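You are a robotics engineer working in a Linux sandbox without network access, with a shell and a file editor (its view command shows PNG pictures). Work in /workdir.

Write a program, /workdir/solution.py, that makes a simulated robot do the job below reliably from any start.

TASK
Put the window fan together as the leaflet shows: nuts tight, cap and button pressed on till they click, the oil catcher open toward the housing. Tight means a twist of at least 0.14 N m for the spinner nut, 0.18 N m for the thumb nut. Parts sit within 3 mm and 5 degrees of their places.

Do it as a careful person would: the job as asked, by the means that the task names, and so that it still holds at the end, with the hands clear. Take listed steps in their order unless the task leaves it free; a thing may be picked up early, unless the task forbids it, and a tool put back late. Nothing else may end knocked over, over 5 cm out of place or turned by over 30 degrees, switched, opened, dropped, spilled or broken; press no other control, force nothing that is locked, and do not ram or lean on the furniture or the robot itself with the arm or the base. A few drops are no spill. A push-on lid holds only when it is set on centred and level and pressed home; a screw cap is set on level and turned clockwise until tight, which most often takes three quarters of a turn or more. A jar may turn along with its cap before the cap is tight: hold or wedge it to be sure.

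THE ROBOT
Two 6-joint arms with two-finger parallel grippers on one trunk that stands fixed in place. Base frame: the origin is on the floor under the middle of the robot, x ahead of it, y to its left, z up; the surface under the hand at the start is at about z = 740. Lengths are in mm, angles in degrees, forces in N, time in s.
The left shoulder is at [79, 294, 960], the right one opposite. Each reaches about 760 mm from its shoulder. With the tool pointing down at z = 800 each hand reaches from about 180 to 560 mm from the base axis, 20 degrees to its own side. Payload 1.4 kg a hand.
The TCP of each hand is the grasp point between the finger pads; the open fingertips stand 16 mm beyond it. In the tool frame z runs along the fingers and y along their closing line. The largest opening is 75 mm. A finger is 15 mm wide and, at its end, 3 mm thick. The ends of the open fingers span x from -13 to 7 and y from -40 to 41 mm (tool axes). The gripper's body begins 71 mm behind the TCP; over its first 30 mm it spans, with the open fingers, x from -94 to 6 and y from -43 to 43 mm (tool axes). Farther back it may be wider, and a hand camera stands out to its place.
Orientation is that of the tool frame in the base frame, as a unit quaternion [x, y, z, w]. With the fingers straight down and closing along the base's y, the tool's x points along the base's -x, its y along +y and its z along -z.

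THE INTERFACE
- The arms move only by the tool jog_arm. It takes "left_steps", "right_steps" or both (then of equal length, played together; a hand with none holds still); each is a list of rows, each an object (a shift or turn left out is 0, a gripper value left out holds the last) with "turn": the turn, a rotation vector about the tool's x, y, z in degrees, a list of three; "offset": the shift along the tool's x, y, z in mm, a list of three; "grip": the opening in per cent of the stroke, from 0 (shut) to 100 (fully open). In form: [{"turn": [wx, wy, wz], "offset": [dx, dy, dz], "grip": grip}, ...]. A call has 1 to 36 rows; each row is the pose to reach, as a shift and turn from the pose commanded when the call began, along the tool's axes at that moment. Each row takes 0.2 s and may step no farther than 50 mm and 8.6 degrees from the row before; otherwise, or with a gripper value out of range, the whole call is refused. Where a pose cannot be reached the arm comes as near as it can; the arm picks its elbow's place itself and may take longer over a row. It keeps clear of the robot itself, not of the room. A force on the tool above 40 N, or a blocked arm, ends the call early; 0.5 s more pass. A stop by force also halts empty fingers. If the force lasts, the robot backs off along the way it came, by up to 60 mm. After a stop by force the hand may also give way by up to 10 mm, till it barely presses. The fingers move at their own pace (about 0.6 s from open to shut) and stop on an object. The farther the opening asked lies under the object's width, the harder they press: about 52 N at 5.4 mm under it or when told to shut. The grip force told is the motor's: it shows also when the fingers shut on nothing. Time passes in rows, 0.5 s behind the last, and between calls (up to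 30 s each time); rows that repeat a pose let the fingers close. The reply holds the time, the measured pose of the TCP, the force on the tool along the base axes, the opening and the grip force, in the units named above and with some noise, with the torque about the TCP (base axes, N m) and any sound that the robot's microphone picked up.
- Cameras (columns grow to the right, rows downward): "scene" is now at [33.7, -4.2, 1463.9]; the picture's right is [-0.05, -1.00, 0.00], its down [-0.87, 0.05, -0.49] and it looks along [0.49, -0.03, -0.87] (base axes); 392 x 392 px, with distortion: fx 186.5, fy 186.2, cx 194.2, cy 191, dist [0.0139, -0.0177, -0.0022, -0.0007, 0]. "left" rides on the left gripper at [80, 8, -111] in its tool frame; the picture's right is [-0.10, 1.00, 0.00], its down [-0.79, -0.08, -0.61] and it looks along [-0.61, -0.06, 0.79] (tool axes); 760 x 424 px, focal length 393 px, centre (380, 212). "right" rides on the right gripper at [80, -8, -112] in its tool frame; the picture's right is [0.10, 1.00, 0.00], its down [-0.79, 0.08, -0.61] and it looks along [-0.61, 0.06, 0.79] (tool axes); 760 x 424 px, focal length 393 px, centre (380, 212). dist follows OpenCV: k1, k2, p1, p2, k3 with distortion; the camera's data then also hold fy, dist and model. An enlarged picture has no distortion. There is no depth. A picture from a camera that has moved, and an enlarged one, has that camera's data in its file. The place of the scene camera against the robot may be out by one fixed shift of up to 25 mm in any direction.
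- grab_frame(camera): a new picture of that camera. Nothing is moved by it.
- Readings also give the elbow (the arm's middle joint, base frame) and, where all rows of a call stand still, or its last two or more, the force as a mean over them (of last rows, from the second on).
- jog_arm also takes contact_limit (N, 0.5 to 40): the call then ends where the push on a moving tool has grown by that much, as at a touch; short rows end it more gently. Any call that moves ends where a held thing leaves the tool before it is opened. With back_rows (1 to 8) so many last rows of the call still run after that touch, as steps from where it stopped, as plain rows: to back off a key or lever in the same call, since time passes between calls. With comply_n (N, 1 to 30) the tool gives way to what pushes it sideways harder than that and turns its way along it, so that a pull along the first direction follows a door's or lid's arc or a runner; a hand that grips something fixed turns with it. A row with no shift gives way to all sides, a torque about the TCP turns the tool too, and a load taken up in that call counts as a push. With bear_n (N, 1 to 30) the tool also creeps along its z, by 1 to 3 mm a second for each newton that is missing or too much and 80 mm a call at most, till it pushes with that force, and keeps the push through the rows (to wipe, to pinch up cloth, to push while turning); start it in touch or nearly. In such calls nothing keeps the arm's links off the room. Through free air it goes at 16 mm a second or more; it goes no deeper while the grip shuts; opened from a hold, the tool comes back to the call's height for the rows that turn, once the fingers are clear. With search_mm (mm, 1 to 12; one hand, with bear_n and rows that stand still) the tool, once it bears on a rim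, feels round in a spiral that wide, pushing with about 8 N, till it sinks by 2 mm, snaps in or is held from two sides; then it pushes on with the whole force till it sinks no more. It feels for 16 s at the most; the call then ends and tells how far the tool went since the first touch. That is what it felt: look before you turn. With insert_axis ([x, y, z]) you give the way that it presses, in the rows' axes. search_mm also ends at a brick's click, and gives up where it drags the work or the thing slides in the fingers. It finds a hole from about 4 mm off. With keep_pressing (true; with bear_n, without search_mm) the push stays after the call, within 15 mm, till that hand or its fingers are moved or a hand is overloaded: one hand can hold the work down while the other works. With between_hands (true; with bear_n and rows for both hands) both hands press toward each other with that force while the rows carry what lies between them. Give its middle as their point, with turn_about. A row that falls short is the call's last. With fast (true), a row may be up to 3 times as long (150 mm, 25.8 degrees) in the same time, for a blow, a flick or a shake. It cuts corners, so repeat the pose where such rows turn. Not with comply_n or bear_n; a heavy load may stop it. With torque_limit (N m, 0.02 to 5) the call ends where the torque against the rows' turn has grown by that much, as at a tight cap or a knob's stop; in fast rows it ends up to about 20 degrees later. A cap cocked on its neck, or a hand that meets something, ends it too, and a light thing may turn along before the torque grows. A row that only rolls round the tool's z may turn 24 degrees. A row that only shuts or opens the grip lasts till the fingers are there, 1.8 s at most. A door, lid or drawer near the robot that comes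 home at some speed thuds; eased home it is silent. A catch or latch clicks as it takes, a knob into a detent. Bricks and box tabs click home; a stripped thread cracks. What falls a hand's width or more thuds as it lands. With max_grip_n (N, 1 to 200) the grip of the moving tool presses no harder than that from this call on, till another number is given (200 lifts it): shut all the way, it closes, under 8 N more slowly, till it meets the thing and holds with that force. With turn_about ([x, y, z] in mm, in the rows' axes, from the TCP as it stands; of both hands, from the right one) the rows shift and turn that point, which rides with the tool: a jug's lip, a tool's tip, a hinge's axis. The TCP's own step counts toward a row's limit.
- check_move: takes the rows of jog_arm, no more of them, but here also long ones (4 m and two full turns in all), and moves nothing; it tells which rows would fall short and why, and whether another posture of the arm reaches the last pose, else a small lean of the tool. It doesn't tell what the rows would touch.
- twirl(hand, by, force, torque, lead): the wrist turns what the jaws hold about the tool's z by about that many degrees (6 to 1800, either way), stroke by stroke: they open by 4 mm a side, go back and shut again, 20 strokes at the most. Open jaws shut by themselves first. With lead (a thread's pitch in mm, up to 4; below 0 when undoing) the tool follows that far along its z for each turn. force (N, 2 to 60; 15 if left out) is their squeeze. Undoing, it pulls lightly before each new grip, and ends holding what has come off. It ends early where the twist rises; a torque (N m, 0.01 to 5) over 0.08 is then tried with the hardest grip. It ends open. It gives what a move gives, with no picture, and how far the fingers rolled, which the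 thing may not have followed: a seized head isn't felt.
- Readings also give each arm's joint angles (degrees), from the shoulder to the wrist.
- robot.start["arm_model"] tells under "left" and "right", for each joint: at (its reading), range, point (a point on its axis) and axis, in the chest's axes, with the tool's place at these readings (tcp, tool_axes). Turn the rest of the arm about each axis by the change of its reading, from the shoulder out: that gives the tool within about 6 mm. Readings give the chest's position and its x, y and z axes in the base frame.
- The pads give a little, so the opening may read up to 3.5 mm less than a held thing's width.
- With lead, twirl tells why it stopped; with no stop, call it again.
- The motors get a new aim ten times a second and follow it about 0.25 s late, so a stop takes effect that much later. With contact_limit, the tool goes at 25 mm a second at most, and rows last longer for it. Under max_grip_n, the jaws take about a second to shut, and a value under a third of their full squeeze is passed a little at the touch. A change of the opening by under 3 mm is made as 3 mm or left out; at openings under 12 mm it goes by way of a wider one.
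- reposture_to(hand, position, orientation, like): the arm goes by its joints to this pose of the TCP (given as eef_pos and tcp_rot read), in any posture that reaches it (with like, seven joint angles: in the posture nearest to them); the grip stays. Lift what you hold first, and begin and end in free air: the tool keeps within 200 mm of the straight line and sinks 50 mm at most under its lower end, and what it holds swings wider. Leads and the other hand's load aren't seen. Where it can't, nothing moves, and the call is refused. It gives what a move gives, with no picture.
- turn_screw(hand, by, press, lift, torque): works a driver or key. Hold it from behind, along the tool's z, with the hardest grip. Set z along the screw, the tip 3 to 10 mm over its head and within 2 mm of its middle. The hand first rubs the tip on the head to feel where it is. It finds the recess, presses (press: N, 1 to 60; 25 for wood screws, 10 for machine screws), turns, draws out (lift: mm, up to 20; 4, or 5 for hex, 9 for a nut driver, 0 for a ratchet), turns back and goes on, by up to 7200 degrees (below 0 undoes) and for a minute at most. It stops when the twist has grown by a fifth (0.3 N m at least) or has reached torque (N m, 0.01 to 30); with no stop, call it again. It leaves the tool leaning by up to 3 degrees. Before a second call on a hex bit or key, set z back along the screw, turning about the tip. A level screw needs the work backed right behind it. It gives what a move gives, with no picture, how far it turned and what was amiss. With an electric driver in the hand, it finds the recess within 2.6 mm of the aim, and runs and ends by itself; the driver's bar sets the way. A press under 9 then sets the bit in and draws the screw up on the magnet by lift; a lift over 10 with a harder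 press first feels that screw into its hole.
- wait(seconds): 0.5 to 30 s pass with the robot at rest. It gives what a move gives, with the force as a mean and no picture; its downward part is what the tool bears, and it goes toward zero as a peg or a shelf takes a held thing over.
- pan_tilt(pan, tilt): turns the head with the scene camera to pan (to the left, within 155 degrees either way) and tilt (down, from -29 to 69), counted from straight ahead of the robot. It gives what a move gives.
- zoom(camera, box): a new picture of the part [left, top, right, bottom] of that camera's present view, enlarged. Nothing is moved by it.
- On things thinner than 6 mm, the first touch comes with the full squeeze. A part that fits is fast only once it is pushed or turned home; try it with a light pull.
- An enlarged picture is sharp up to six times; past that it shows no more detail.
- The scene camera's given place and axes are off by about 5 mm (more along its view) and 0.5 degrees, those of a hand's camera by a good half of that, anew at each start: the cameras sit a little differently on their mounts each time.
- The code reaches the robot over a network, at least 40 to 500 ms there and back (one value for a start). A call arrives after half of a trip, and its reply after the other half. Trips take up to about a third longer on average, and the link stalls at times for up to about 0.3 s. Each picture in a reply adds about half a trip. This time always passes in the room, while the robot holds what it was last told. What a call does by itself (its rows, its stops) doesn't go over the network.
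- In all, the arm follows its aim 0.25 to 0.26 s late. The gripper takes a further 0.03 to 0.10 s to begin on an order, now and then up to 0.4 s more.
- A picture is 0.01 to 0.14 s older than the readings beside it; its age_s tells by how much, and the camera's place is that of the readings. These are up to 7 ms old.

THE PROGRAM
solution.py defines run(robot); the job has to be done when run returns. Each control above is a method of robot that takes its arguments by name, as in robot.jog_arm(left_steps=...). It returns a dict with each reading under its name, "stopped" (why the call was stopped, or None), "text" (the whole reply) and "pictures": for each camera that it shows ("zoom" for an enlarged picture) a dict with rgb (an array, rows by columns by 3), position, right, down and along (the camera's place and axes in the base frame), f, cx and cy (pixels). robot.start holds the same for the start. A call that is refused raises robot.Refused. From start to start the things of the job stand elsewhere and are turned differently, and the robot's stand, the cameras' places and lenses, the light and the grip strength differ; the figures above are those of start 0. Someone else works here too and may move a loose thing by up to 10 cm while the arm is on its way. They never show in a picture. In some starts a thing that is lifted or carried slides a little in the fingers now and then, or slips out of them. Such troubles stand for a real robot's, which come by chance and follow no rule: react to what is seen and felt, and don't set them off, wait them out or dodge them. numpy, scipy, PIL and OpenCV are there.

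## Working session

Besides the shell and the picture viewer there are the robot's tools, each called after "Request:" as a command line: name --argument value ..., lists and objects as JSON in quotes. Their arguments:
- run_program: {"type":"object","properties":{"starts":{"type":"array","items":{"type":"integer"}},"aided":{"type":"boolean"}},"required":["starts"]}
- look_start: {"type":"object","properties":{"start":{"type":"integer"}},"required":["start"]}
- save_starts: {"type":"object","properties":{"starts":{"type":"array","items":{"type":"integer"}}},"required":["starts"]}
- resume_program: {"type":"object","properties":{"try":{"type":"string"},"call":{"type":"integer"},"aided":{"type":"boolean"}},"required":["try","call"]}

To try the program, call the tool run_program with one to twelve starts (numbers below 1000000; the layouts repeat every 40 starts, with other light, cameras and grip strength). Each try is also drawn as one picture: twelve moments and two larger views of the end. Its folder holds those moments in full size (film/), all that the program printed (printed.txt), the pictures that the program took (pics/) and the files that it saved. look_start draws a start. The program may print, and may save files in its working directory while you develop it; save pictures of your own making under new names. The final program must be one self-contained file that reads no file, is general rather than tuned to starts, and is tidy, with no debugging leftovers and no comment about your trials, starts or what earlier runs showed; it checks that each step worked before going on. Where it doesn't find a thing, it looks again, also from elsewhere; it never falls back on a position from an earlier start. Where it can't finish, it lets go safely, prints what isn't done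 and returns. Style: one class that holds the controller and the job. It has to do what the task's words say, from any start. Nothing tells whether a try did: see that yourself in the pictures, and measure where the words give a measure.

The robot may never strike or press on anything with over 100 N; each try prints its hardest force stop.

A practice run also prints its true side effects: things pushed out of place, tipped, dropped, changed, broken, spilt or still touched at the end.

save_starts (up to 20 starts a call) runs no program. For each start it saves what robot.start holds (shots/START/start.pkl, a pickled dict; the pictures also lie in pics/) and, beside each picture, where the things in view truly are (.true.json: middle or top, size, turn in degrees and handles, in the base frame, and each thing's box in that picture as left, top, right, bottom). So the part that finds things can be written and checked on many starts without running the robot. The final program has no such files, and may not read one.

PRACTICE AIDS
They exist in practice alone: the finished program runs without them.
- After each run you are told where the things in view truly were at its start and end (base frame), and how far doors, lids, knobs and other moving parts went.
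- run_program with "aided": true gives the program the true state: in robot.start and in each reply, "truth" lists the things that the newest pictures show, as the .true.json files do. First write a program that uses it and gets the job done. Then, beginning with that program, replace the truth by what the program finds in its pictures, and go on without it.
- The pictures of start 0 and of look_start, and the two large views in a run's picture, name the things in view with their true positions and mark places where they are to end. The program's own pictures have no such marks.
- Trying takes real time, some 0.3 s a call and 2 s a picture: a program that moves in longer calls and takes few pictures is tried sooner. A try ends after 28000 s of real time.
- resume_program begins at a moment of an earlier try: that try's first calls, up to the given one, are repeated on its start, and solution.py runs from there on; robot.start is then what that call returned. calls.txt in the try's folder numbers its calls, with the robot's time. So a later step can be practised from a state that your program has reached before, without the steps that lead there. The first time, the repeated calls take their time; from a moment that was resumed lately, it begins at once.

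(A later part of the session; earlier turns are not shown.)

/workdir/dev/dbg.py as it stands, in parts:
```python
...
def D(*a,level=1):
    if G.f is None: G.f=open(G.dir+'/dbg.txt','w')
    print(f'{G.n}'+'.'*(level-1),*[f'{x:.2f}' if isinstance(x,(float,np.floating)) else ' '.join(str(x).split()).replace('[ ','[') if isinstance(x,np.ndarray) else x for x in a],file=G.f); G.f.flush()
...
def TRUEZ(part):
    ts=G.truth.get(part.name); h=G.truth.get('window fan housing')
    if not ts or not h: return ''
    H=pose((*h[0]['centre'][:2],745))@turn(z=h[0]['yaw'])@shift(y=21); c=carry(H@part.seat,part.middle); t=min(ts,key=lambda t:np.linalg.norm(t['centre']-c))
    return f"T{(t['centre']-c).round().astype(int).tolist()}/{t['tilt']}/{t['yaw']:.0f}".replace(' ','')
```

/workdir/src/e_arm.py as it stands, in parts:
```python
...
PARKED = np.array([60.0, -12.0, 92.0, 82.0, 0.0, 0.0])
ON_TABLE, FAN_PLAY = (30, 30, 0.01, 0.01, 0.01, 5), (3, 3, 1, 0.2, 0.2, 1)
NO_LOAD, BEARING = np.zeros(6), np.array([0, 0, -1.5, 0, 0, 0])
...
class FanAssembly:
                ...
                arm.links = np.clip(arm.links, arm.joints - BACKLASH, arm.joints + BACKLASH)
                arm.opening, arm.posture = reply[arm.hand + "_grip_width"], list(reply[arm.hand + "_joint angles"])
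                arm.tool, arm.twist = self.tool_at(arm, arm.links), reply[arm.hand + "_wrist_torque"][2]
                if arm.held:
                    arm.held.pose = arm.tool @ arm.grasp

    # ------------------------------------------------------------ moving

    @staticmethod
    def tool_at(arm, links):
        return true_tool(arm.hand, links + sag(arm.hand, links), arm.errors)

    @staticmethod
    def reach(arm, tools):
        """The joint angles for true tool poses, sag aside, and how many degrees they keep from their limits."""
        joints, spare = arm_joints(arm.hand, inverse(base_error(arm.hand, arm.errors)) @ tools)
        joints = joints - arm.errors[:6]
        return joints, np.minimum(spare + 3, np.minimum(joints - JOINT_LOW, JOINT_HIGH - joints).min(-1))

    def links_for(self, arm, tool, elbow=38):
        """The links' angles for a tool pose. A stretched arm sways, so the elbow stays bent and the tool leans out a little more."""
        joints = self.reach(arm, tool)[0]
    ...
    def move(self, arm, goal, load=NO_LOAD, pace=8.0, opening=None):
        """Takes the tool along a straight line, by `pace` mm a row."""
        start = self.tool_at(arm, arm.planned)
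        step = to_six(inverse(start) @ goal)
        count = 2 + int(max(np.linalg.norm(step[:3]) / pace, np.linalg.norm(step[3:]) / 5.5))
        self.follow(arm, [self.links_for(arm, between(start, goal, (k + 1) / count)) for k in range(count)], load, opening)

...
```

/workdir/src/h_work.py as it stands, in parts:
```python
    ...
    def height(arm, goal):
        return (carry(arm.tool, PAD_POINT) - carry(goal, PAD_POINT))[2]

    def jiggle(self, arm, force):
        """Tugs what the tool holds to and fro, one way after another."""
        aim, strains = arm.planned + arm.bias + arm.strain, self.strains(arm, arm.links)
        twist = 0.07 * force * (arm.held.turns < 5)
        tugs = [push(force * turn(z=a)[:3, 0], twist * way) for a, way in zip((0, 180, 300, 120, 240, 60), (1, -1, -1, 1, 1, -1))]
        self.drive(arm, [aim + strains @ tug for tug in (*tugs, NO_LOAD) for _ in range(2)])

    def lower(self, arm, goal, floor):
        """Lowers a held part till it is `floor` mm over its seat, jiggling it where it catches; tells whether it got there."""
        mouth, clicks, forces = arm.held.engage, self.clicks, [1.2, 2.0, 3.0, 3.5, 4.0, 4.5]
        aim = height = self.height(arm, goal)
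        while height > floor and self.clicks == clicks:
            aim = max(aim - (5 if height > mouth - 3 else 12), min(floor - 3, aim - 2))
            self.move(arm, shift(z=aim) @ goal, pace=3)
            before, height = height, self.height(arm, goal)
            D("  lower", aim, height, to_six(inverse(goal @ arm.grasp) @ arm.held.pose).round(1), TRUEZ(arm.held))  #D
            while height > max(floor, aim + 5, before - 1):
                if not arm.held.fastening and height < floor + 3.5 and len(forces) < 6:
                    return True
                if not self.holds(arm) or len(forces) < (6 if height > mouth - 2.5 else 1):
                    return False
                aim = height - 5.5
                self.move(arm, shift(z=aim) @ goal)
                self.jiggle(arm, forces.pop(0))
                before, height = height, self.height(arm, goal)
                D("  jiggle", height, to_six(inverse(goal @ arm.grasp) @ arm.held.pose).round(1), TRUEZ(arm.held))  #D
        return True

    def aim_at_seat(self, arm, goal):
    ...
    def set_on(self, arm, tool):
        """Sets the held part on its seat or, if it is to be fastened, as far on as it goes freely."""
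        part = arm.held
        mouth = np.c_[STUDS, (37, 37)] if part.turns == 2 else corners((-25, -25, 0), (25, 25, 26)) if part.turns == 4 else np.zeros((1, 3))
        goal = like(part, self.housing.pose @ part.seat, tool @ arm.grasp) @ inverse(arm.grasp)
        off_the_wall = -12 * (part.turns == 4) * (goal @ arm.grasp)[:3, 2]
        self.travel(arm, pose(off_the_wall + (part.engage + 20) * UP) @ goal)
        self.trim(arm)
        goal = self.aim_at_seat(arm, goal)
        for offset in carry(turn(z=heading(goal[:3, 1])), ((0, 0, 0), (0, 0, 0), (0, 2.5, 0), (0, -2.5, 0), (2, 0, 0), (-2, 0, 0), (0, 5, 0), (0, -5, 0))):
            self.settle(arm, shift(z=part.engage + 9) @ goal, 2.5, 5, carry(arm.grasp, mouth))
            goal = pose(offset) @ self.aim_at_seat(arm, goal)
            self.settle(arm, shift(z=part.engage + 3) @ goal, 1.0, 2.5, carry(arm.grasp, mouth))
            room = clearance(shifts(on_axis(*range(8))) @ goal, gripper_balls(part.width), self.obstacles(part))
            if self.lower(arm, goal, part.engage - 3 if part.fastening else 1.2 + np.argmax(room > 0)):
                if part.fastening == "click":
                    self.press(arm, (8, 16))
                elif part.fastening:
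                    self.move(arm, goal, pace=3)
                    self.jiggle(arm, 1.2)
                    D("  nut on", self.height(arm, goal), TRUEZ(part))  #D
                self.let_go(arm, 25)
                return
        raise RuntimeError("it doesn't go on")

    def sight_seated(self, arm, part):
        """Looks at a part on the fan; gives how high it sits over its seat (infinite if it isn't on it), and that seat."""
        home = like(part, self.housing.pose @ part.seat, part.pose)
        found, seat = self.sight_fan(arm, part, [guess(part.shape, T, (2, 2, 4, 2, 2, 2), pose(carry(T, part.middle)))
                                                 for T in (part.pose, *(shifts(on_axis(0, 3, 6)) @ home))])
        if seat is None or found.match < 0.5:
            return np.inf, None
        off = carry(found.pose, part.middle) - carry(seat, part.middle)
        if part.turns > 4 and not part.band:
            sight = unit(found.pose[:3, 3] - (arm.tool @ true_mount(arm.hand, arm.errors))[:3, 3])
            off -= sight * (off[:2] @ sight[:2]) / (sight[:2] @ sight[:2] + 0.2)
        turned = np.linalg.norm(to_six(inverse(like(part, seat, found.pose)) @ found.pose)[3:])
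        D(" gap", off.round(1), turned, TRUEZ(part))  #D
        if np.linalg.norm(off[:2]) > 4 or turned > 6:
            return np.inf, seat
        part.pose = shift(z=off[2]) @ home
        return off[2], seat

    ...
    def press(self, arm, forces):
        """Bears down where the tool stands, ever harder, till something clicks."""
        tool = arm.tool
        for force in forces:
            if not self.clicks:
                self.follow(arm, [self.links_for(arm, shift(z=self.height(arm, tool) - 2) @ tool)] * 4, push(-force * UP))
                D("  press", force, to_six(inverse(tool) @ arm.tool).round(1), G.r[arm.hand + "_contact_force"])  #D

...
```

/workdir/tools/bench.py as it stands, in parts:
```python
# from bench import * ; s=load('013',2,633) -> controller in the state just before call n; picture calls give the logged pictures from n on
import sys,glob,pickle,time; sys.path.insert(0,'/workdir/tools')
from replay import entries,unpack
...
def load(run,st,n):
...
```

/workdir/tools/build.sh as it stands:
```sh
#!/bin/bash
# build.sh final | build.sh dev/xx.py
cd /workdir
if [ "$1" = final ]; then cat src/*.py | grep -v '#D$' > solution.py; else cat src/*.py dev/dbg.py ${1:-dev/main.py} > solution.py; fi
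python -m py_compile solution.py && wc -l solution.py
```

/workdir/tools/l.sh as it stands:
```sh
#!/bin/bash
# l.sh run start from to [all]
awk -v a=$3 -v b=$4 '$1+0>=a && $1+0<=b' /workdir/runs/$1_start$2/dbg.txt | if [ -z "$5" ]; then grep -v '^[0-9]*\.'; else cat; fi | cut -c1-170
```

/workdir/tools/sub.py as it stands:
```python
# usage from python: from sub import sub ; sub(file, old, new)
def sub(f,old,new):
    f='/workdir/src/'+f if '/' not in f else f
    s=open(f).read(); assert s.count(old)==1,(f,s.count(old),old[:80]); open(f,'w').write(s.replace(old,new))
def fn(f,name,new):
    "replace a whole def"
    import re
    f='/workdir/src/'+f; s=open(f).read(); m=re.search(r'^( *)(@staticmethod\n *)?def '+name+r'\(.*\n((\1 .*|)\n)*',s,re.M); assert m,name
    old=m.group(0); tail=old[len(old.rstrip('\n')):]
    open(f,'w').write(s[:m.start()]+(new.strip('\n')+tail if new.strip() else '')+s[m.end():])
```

```bash
cd /workdir; cat > tools/aim_sum.py <<'E'
import pickle,glob,numpy as np
np.set_printoptions(precision=1,suppress=True,linewidth=200)
R=[r for f in glob.glob('/workdir/tmp/aim_*.pkl') for r in pickle.load(open(f,'rb'))]
for k in range(11):
    E=np.array([r[3] for r in R if r[2]==k]); h=np.linalg.norm(E[...,:2],axis=-1)
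    print(k,len(E),'rms',np.sqrt(np.nanmean(h**2,0)).round(2).tolist(),'max',np.nanmax(h,0),'z',np.nanmean(E[...,2],0),'zmax',np.nanmax(abs(E[...,2]),0),'nan',np.isnan(h).sum(0),'mean',np.nanmean(E[:,1,:2],0))
for r in R:
    h=np.linalg.norm(r[3][:,:2],axis=1)
    if not h.max()<2.8: print(r[:3],*r[3])
E
python3 tools/aim_sum.py
```

```text
0 24 rms [0.75, 0.75, 0.75, 0.76] max [1.5 1.5 1.5 1.5] z [-0.4 -0.4 -0.5 -0.5] zmax [1.4 1.4 1.5 1.5] nan [0 0 0 0] mean [0.1 0.1]
1 30 rms [1.8, 0.88, 0.91, 1.04] max [3.4 1.7 1.6 1.7] z [ 0.3  0.2 -0.  -0.2] zmax [1.7 1.6 1.3 1.5] nan [0 0 0 0] mean [-0.2 -0.1]
2 25 rms [1.82, 1.83, 1.85, 1.96] max [3.2 3.4 3.5 3.8] z [-0.3 -0.3 -0.4 -0.5] zmax [1.5 1.6 1.7 2.2] nan [0 0 0 0] mean [0.4 0.4]
3 27 rms [1.16, 1.14, 1.13, 1.12] max [2.2 2.2 2.2 2.2] z [-0.6 -0.6 -0.6 -0.6] zmax [4.  4.  4.  4.4] nan [0 0 0 0] mean [0.  0.3]
4 28 rms [0.9, 0.88, 0.86, 0.88] max [2.2 2.2 2.1 1.9] z [-0.7 -0.7 -0.7 -0.7] zmax [1.9 1.9 1.9 2. ] nan [0 0 0 0] mean [0.3 0.2]
5 24 rms [0.89, 0.89, 0.9, 0.92] max [1.9 1.9 1.9 1.9] z [-1. -1. -1. -1.] zmax [2.3 2.3 2.3 2.3] nan [0 0 0 0] mean [ 0.2 -0.2]
6 27 rms [1.47, 1.31, 1.34, 1.34] max [2.6 2.2 2.3 2.4] z [-0.1 -0.1 -0.1 -0.1] zmax [1.7 1.7 1.6 1.6] nan [0 0 0 0] mean [ 0.3 -0.1]
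7 24 rms [0.87, 0.87, 0.86, 0.87] max [1.7 1.7 1.7 1.7] z [0.3 0.3 0.3 0.2] zmax [1. 1. 1. 1.] nan [0 0 0 0] mean [ 0.1 -0.4]
8 28 rms [1.41, 1.41, 1.42, 1.63] max [3.5 3.5 3.6 4.2] z [0.5 0.5 0.5 0.4] zmax [3.4 3.3 3.4 3.6] nan [0 0 0 0] mean [-0.1  0.3]
9 24 rms [1.36, 1.38, 1.38, 1.42] max [2.1 2.3 2.8 3.6] z [-1.1 -1.1 -1.2 -1.3] zmax [10.1 10.1 10.2 10.2] nan [0 0 0 0] mean [-0.6  0.1]
10 31 rms [0.95, 0.95, 0.95, 0.95] max [1.8 1.8 1.8 1.7] z [0.  0.  0.1 0.2] zmax [3.5 3.6 3.4 3. ] nan [0 0 0 0] mean [-0.1 -0.2]
('47', 815, 9) [ 1.3  1.7 -0.3] [ 1.3  1.8 -0.3] [ 1.7  2.2 -0.6] [ 2.1  3.  -0.5]
('41', 223, 2) [-0.5  1.4 -1.5] [-0.5  1.5 -1.5] [-0.7  1.7 -1.5] [-0.5  3.7 -2.2]
('48', 251, 1) [-2.9  1.6  1.2] [-0.3 -0.   1.1] [ 0.7 -0.5  0.7] [ 1.1 -0.7  0.4]
('48', 1002, 8) [ 3.2  1.4 -0.5] [ 3.2  1.4 -0.5] [ 3.3  1.4 -0.5] [ 3.4  1.5 -0.6]
('48', 1005, 8) [ 2.9  1.4 -0.4] [ 2.9  1.4 -0.4] [ 2.9  1.5 -0.4] [ 3.1  1.6 -0.5]
('12', 226, 2) [ 2.9  0.4 -1.2] [ 2.8  0.4 -1.2] [ 2.7  0.5 -1.2] [ 2.6  0.6 -1.2]
('14', 187, 1) [-3.   1.7  1.1] [-0.8  0.1  1. ] [-0.2 -0.1  0.8] [ 0.1 -0.2  0.5]
('14', 196, 1) [-2.3  1.8  1.2] [-0.9  0.6  1. ] [ 0.4 -0.2  0.9] [ 0.4 -0.2  0.4]
('14', 209, 1) [-2.7  1.7  1.4] [-0.1 -0.3  1.2] [ 0.6 -0.4  0.9] [ 0.9 -0.5  0.6]
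('14', 235, 1) [-2.6  0.9  0.9] [-1.4 -0.   0.7] [-0.1 -0.9  0.7] [ 0.3 -0.9  0.6]
('18', 224, 2) [-2.3  2.2 -1.1] [-1.6  2.9 -1.6] [-1.6  3.1 -1.7] [-1.7  3.3 -1.7]
('19', 860, 8) [-0.3  1.2  0.1] [-0.3  1.2  0.1] [-0.2  1.3  0.1] [ 2.5  3.3 -1.4]
```

```bash
cd /workdir; for s in 12 14 16 15 19 42 47 50 41 48 53; do echo "== $s"; awk '/DONE oil catcher/{f=1} f' runs/018_start$s/dbg.txt | grep -E "lower|jiggle|press|snap" | head -7 | cut -c1-100; done
```

```text
== 12
809   lower 8.20 10.67 [0.1 0.6 10.7 -0. 0.1 -0.1] T[0,0,11]/0/-77
810   lower 5 9.30 [-0.8 0.3 9.3 -0.1 0.3 -0. ] T[1,1,9]/1/-77
811   lower 3 9.10 [-0.8 0.3 9.1 -0.1 0.3 -0. ] T[1,1,9]/0/-77
813   jiggle 8.68 [-0.2 0.5 8.7 -0.1 0.3 -0.2] T[0,1,9]/1/-77
821   lower 7.89 10.84 [-2.5 -1.6 10.8 -0.2 0.8 0.2] T[2,3,11]/1/-76
822   lower 5 10.66 [-2.6 -1.8 10.7 -0.2 0.8 0.2] T[2,3,11]/1/-76
824   jiggle 11.12 [-5.8 -1.4 11.1 -0.1 1.4 0.1] T[6,2,11]/2/-77
== 14
958   lower 9.32 9.52 [0.7 -0.2 9.5 -0. 0. 0.2] T[-1,0,9]/0/62
959   lower 5 6.31 [0.6 -0.3 6.3 0. 0. 0.2] T[0,0,7]/0/62
960   press 8 [-0. 1.3 6.2 -0.2 -0. -0.1] [-0.1, -1.1, 7.7]
961 TEXT ['heard: snap']
961   press 16 [-0.5 1. 8.6 -0.2 -0. -0.2] [0.1, -1.2, 18.6]
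== 16
849   lower 9.64 9.67 [-1.1 -0.4 9.7 -0. -0. 0.1] T[0,-1,10]/0/-74
850   lower 5 6.28 [-0.4 -0.2 6.3 0. -0.2 0.1] T[0,-1,7]/0/-74
851   press 8 [-0.3 0.6 5.9 0.1 -0.2 -0.1] [0.3, 0.3, 6.5]
852 TEXT ['heard: snap']
852   press 16 [-0.9 0.6 9.1 -0. -0.4 -0.3] [0.4, 0.3, 16.4]
== 15
989   lower 10.22 10.40 [0.5 0.3 10.4 -0. -0.1 0. ] T[0,1,11]/2/3
990   lower 5.22 7.89 [0.1 0.3 7.9 -0.1 -0. 0. ] T[0,0,9]/2/3
991   press 8 [-6.1 1.2 5.5 0.3 -1.7 0.2] [2.8, -1.0, 3.3]
992   press 16 [-5.6 2.6 8.8 -0.1 -0.6 -0.2] [-1.0, 0.6, 18.6]
1002   press 12 [-0.6 1.5 1. 0. -0.3 -0. ] [0.7, 0.5, 10.3]
1003 TEXT ['heard: snap']
1003   press 18 [-0.9 1.2 2.4 -0.1 -0.4 0. ] [-0.2, 0.4, 19.0]
== 19
1003   lower 8.81 10.23 [-0.9 -0.2 10.2 0. 0.4 0.1] T[1,1,10]/0/17
1004   lower 5 9.47 [-0.3 -0.5 9.5 0.1 0.3 0.1] T[1,1,9]/0/17
1005   lower 3 9.27 [-0.2 -0.7 9.3 0.1 0.3 0.1] T[1,1,9]/0/17
1007   jiggle 6.92 [-0.1 -1. 6.9 -0.1 0.3 0.1] T[0,1,7]/0/16
1008   press 8 [-1. 1.6 6.2 0.1 -0.4 0.1] [1.7, -0.1, 5.8]
1009 TEXT ['heard: snap']
1009   press 16 [-0.8 2.5 8.4 -0.2 -0.3 0.1] [0.9, 0.2, 18.1]
== 42
979   lower 6.60 10.51 [-0.3 -0.4 10.5 0. 0.1 0.1] T[0,-1,9]/0/-37
980   lower 4.60 10.16 [-0.5 -0.6 10.2 0.1 0. 0.1] T[0,-1,9]/0/-37
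982   jiggle 9.35 [-0.6 -1.4 9.3 -0.2 0.1 -0.2] T[0,0,9]/0/-37
983   lower 2.66 8.38 [-0.9 -1.2 8.4 -0.3 0.2 -0.2] T[0,0,7]/0/-37
985   jiggle 7.84 [-0.7 -1.4 7.8 -0.4 0.1 -0.2] T[0,0,7]/0/-37
986   press 8 [-0.9 1.7 3.4 -0.5 -0.8 0.4] [-0.4, -0.2, 0.7]
987 TEXT ['heard: snap']
== 47
856   lower 8.69 9.32 [1.4 -1.5 9.3 -0.1 -0.2 0. ] T[-2,-1,10]/0/31
857   lower 5 8.87 [0.1 -0.7 8.9 0. -0. 0. ] T[-1,-1,9]/0/31
858   lower 3 6.26 [-0.1 -0.6 6.3 0. -0. 0. ] T[-1,-1,7]/0/31
859   press 8 [-0.8 -1.3 5.9 0.2 -0.4 0.1] [0.3, -0.3, 5.1]
860 TEXT ['heard: snap']
860   press 16 [-0.9 -1.1 9.8 0.2 -0.4 0.1] [1.6, -0.1, 16.7]
== 50
739   lower 7.58 9.58 [-1. -0.2 9.6 0.1 0.3 0. ] T[0,-1,10]/0/-178
740   lower 5 9.09 [-0.6 -0.2 9.1 0.2 0.2 0. ] T[1,-1,10]/0/-178
741   lower 3 6.87 [-1.1 0.5 6.9 0.4 0.2 0. ] T[1,-1,8]/0/-178
742   press 8 [0.7 -0.6 6.7 0.1 0.2 0.1] [2.6, 1.9, 8.0]
743 TEXT ['heard: snap']
743   press 16 [1.5 -1.2 9.6 0.1 0.2 0.1] [0.3, 0.2, 16.9]
== 41
885   lower 9.08 9.60 [-0.8 0. 9.6 -0.1 0.1 0.1] T[0,0,10]/0/66
886   lower 5 8.90 [-0.8 0. 8.9 -0.1 0.1 0.1] T[0,-1,9]/0/65
887   lower 3 3.52 [-0.1 -0.3 3.5 -0.2 -0. 0. ] T[0,-1,3]/0/65
888   press 8 [-0.8 0.7 3.1 -0. -0.3 0.1] [-0.9, 0.7, 10.2]
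889 TEXT ['heard: snap']
889   press 16 [-0.8 0.7 5.2 -0. -0.3 0.2] [0.2, 1.1, 16.3]
== 48
1087   lower 9.76 9.71 [0. 0.1 9.7 -0.1 -0.1 -0.2] T[-1,0,10]/0/-139
1088   lower 5 4.81 [0.1 0.1 4.8 -0.1 -0. -0.2] T[-1,0,5]/0/-139
1089   press 8 [-0.7 0.9 4.3 -0.4 -0.1 0.1] [0.4, 0.1, 9.8]
1090 TEXT ['heard: snap']
1090   press 16 [-1.3 1.4 5.8 -0.3 -0.3 0.1] [-0.3, 1.2, 19.5]
== 53
942   lower 9.35 10.56 [1. 2.3 10.6 0.2 -0.1 0.1] T[-1,-3,11]/0/-48
943   lower 5 10.26 [1. 2.3 10.3 0.2 -0.1 0.1] T[-1,-3,11]/0/-48
945   jiggle 6.68 [0.2 0.4 6.7 -0.6 0.4 0.1] T[0,-1,6]/1/-48
946   press 8 [-0.9 1.5 5.6 0.6 -0.6 -0.2] [0.3, 0.2, 4.8]
947 TEXT ['heard: snap']
947   press 16 [-1.1 1.2 8.6 0.6 -0.7 -0.3] [0.1, 2.1, 16.6]
```

```bash
cd /workdir; python3 - <<'E'
import sys; sys.path.insert(0,'/workdir/tools')
from sub import *
sub('e_arm.py',"(3, 3, 1, 0.2, 0.2, 1)","(1.2, 1.2, 1.2, 0.2, 0.2, 0.6)")
sub('h_work.py','''    def jiggle(self''','''    @staticmethod
    def aside(arm, goal):
        """How far the held part is beside where the tool's goal would have it."""
        return np.linalg.norm((arm.held.pose - goal @ arm.grasp)[:2, 3])

    def jiggle(self''')
sub('h_work.py',"len(forces) < (6 if height > mouth - 2.5 else 1):","len(forces) < (1 if height < mouth - 2.5 else 4 if self.aside(arm, goal) < 2 else 6):")
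sub('h_work.py','''TRUEZ(arm.held))  #D
        return True
''','''TRUEZ(arm.held))  #D
        return not arm.held.fastening or self.fasten_lightly(arm, goal)

    def fasten_lightly(self, arm, goal):
        """Presses a held cap on its pin or sets a held nut on its thread; tells whether it is on, and hasn't slid off beside."""
        if self.aside(arm, goal) < 3.7 and arm.held.fastening == "click":
            self.press(arm, (8, 16))
        elif self.aside(arm, goal) < 3.7:
            self.move(arm, goal, pace=3)
            self.jiggle(arm, 1.2)
        D("  on", self.height(arm, goal), self.aside(arm, goal), TRUEZ(arm.held))  #D
        return self.clicks or self.aside(arm, goal) < 3.7
''')
sub('h_work.py','''                if part.fastening == "click":
                    self.press(arm, (8, 16))
                elif part.fastening:
                    self.move(arm, goal, pace=3)
                    self.jiggle(arm, 1.2)
                    D("  nut on", self.height(arm, goal), TRUEZ(part))  #D
''','')
E
tools/l.sh 018 19 915 985; tools/l.sh 018 53 185 205 all; tools/l.sh 018 41 805 835
```

```text
916 inspect oil catcher 0.69 [256. -33.7 765.7] tilt 89 dir 131 yaw 41.3 | err [-3.2 -4.3 0.7] tilt 0 yaw 44.0
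919  gripped 49.80 [0.3 0.4 0.5 -0. 0.1 0.1]
921 held oil catcher 0.87 [1.05 -0.61 -2.34 -0.85 -1.86 0.19] 49.80
922 watch 0.95 [457.4 46.6 804.5] tilt 0 dir -173 yaw -103.4 | err [-0.1 -0.8 5.5] tilt 0 yaw -104.0
927  seat using 0.86 211 [-1. 0.6 -0.6 -0. ] guard 0.95 110 [-0.4 0.3 -0.9 -0.1] part 0.83 [0.6 0.7 -2.8 -0.7 2.1 0. ]
930  seat using 0.95 140 [-0.4 0.6 -0.6 -0.1] guard 0.95 126 [0.2 0.2 -1.5 -0.2] part 0.89 [-0.2 0. -0. -0.4 -0.6 0. ]
936   lower 19.38 23.00 [1.5 -23. -0.1 -0.1 0.2 -0.2] T[0,-1,22]/1/-105
937   lower 14.38 20.65 [0.7 -20.6 0.2 0. 0.2 0.1] T[0,0,21]/1/-105
938   lower 2.38 9.25 [0.3 -9.2 0.7 0.2 0.2 0.1] T[1,1,9]/1/-105
939   lower -1.80 5.44 [0.4 -5.4 0.7 0.2 0.2 0.1] T[1,0,5]/1/-105
940   lower -3.80 2.74 [0.4 -2.7 0.7 0.2 0.2 0.1] T[1,1,2]/1/-105
941   lower -5.80 1.72 [0.1 -1.7 0.8 0.3 0.2 0.2] T[1,1,1]/1/-105
942   lower -7.80 0.23 [0.2 -0.2 0.8 0.2 0.2 0.1] T[1,1,0]/1/-105
947  seat using 0.94 122 [-0.3 0.3 -0.8 -0. ] guard 0.95 117 [0.6 -0. -1.5 -0.2] part 0.94 [-0.1 0. -1.2 -2.1 -5.6 0.4]
947  gap [1.3 -0. -0.3] 6.20 T[1,1,0]/0/-105
947 TROUBLE it doesn't sit on its seat
949 plan oil catcher 8.69 direct 8.69 pick 5.79 place 2.88 True
949   way left [-11. 0. 13.] 125 [-35. 22. 131. -4. -11. -15.] [-35. 22. 131. -3. -11. -15.]
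955 inspect oil catcher 0.86 [371.7 108.5 776.3] tilt 90 dir -13 yaw -103.4 | err [-0.2 -2.1 1.3] tilt 0 yaw -105.0
962  gripped 49.50 [1.2 -0.3 1.1 -0.1 0.1 -0.2]
964 held oil catcher 1.00 [0.87 -0.19 -0.24 0.22 -0.07 -0.36] 49.50
965 watch 0.92 [457.6 45.7 804.5] tilt 0 dir -178 yaw -103.4 | err [ 0.1 -1.7 5.5] tilt 0 yaw -104.0
968  seat using 0.89 358 [0.6 0.7 0. -0. ] guard 0.77 477 [0.6 -0.6 -1.2 0.4] part 1.00 [0. 0. 0.1 -0.1 -0.6 0. ]
972  seat using 0.85 351 [0.8 0.4 0.3 -0. ] guard 0.81 456 [0.6 -1.1 -0.9 0.6] part 1.00 [-0. -0. 0. 0.2 0.4 -0. ]
975   lower 22.20 21.54 [0.3 -21.6 0.3 -0.1 0.1 -0.1] T[2,-1,21]/0/-105
976   lower 17.20 17.43 [0.6 -17.4 0.3 -0. 0.1 -0.2] T[2,-1,17]/0/-105
977   lower 5.20 5.51 [0.6 -5.5 0.4 -0.1 0.1 -0.1] T[2,-1,5]/0/-105
978   lower -1.80 0.31 [0.6 -0.3 0.5 -0.1 0.1 -0.1] T[2,-1,0]/0/-105
983  seat using 0.85 353 [0.7 0.7 -0.3 -0.2] guard 0.89 307 [-1.3 -0.1 -1.3 0.9] part 0.88 [0.3 0.3 0.3 0.4 0.1 0.5]
983  gap [0.5 -0.6 1. ] 0.75 T[2,-1,0]/0/-104
983 DONE oil catcher T[2,-1,0]/0/-104 t 2024.20
983 plan speed button 4.74 direct 4.74 pick 1.23 place 3.31 True
983   way right [0. 0. 9.] 0 [7. 48. 90. 46. 2. 77.] [53. 50. 77. 58. 2. -84.]
186  seat using 0.86 452 [-0. 0.1 0.1 -0.1] part 0.97 [0.3 -1.2 -0.8 -0.4 -0.6 0. ]
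186  gap [0. -0.1 -0.1] 0.38 T[0,0,0]/0/-171
186 DONE brass spacer T[0,0,0]/0/-171 t 391.20
186 plan grease ring 4.91 direct 4.91 pick 2.43 place 1.29 True
186   way left [0. -78.1 48. ] -10 [-2. 66. 44. 71. -4. 101.] [-50. 53. 65. 60. -10. 102.]
190.   options 6/71:133,0.95 6/71:132,0.95 6/71:132,0.95
190.   free 132.60 132.68 [0. 0.1 0.1 0. 0. -0. ]
190 inspect grease ring 0.95 [666.1 326. 776.5] tilt 6 dir 71 yaw -2.4 | err [2. 1.4 1.5] tilt 7 yaw 162.0
191.   settle [-2.9 2. -4.4] [-0.19 0.16 -1.33 0.6 0.05 -0.16]
192.   settle [-0.1 -0.4 -3.8] [0.07 -0.79 0.69 -0.25 0.05 0.03]
193.   settle [-5.9 -2.1 -3.5] [0.29 0.48 -1.73 0.16 0.05 0.02]
194.   settle [-6.2 -2.1 -3.3] [0.29 0.64 -1.99 0.28 0.05 0.02]
195.   settle [0. 1. -5.6] [-0.07 -1.27 1.21 -0.43 0.12 0.11]
196.   settle [-0.6 1.5 -7.5] [-0.11 -1.17 0.59 0.02 0.12 0.03]
197.   settle [-1.4 1.7 -7.3] [-0.13 -0.66 -0.37 0.54 0.12 0.04]
198  gripped 12.00 [0.4 -4.2 5. 1.1 -0.1 -0. ]
198 TROUBLE the fingers missed it
805 TEXT ['heard: snap']
805   press 16 [-2. -1.4 4.7 0.1 -0.6 0.2] [-0.7, 0.4, 13.7]
810  seat using 0.85 56 [0.8 -0.6 0.1 0. ] guard 0.91 476 [0.5 -0.1 -1. -0.3] part 0.95 [-1. 2.3 4.3 2. 1.8 -0. ]
810  gap [-0.3 1. 1.5] 2.27 T[0,0,0]/0/-135
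810 DONE guard cap T[0,0,0]/0/-135 t 1493.10
810 look left 3.10 [-16. 11. 133. 8. -31. -19.]
815 MISS oil catcher 0.21
816 MISS oil catcher 0.31
816 TROUBLE it isn't where it was
829 watch 0.97 [453.4 -82.7 804.5] tilt 0 dir 165 yaw -89.8 | err [-0.5 -0.1 5.5] tilt 0 yaw -90.0
829 look left 3.25 [-23. 2. 137. 15. -26. -42.]
832 inspect oil catcher 0.83 [451.4 269.7 777.9] tilt 89 dir 58 yaw -31.6 | err [-1.8 0.3 2.9] tilt 0 yaw -32.0
832 plan oil catcher 6.38 direct 6.38 pick 0.91 place 2.93 True
832   way left [-11. 0. 13.] 125 [-16. 30. 113. 24. -35. -70.] [-58. 38. 99. 20. -29. -52.]
835 inspect oil catcher 0.95 [454.3 271. 776.3] tilt 93 dir 59 yaw -31.2 | err [1.1 1.7 1.3] tilt 0 yaw -32.0
```

```bash
cd /workdir; grep -n "fasten_lightly\|def aside\|FAN_PLAY" src/*.py; python3 - <<'E'
import sys; sys.path.insert(0,'/workdir/tools')
from sub import *
sub('h_work.py',"> 4 or turned > 6:","> 4 or turned > 9:")
E
sed -n '/def lower/,/def aim_at_seat/p;/def set_on/,/def sight_seated/p' src/h_work.py; tools/build.sh; python3 -c "import solution"; ls tmp/STOP
```

```text
src/e_arm.py:4:ON_TABLE, FAN_PLAY = (30, 30, 0.01, 0.01, 0.01, 5), (1.2, 1.2, 1.2, 0.2, 0.2, 0.6)
src/f_look.py:253:            guesses = [guess(thing.shape, move @ thing.pose, FAN_PLAY, pose(mouth)) for thing in things]
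src/h_work.py:193:    def aside(arm, goal):
src/h_work.py:223:        return not arm.held.fastening or self.fasten_lightly(arm, goal)
src/h_work.py:225:    def fasten_lightly(self, arm, goal):
    def lower(self, arm, goal, floor):
        """Lowers a held part till it is `floor` mm over its seat, jiggling it where it catches; tells whether it got there."""
        mouth, clicks, forces = arm.held.engage, self.clicks, [1.2, 2.0, 3.0, 3.5, 4.0, 4.5]
        aim = height = self.height(arm, goal)
        while height > floor and self.clicks == clicks:
            aim = max(aim - (5 if height > mouth - 3 else 12), min(floor - 3, aim - 2))
            self.move(arm, shift(z=aim) @ goal, pace=3)
            before, height = height, self.height(arm, goal)
            D("  lower", aim, height, to_six(inverse(goal @ arm.grasp) @ arm.held.pose).round(1), TRUEZ(arm.held))  #D
            while height > max(floor, aim + 5, before - 1):
                if not arm.held.fastening and height < floor + 3.5 and len(forces) < 6:
                    return True
                if not self.holds(arm) or len(forces) < (1 if height < mouth - 2.5 else 4 if self.aside(arm, goal) < 2 else 6):
                    return False
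                aim = height - 5.5
                self.move(arm, shift(z=aim) @ goal)
                self.jiggle(arm, forces.pop(0))
                before, height = height, self.height(arm, goal)
                D("  jiggle", height, to_six(inverse(goal @ arm.grasp) @ arm.held.pose).round(1), TRUEZ(arm.held))  #D
        return not arm.held.fastening or self.fasten_lightly(arm, goal)

    def fasten_lightly(self, arm, goal):
        """Presses a held cap on its pin or sets a held nut on its thread; tells whether it is on, and hasn't slid off beside."""
        if self.aside(arm, goal) < 3.7 and arm.held.fastening == "click":
            self.press(arm, (8, 16))
        elif self.aside(arm, goal) < 3.7:
            self.move(arm, goal, pace=3)
            self.jiggle(arm, 1.2)
        D("  on", self.height(arm, goal), self.aside(arm, goal), TRUEZ(arm.held))  #D
        return self.clicks or self.aside(arm, goal) < 3.7

    def aim_at_seat(self, arm, goal):
    def set_on(self, arm, tool):
        """Sets the held part on its seat or, if it is to be fastened, as far on as it goes freely."""
        part = arm.held
        mouth = np.c_[STUDS, (37, 37)] if part.turns == 2 else corners((-25, -25, 0), (25, 25, 26)) if part.turns == 4 else np.zeros((1, 3))
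        goal = like(part, self.housing.pose @ part.seat, tool @ arm.grasp) @ inverse(arm.grasp)
        off_the_wall = -12 * (part.turns == 4) * (goal @ arm.grasp)[:3, 2]
        self.travel(arm, pose(off_the_wall + (part.engage + 20) * UP) @ goal)
        self.trim(arm)
        goal = self.aim_at_seat(arm, goal)
        for offset in carry(turn(z=heading(goal[:3, 1])), ((0, 0, 0), (0, 0, 0), (0, 2.5, 0), (0, -2.5, 0), (2, 0, 0), (-2, 0, 0), (0, 5, 0), (0, -5, 0))):
            self.settle(arm, shift(z=part.engage + 9) @ goal, 2.5, 5, carry(arm.grasp, mouth))
            goal = pose(offset) @ self.aim_at_seat(arm, goal)
            self.settle(arm, shift(z=part.engage + 3) @ goal, 1.0, 2.5, carry(arm.grasp, mouth))
            room = clearance(shifts(on_axis(*range(8))) @ goal, gripper_balls(part.width), self.obstacles(part))
            if self.lower(arm, goal, part.engage - 3 if part.fastening else 1.2 + np.argmax(room > 0)):
                self.let_go(arm, 25)
                return
        raise RuntimeError("it doesn't go on")

    def sight_seated(self, arm, part):
2029 solution.pyls: cannot access 'tmp/STOP': No such file or directory
```

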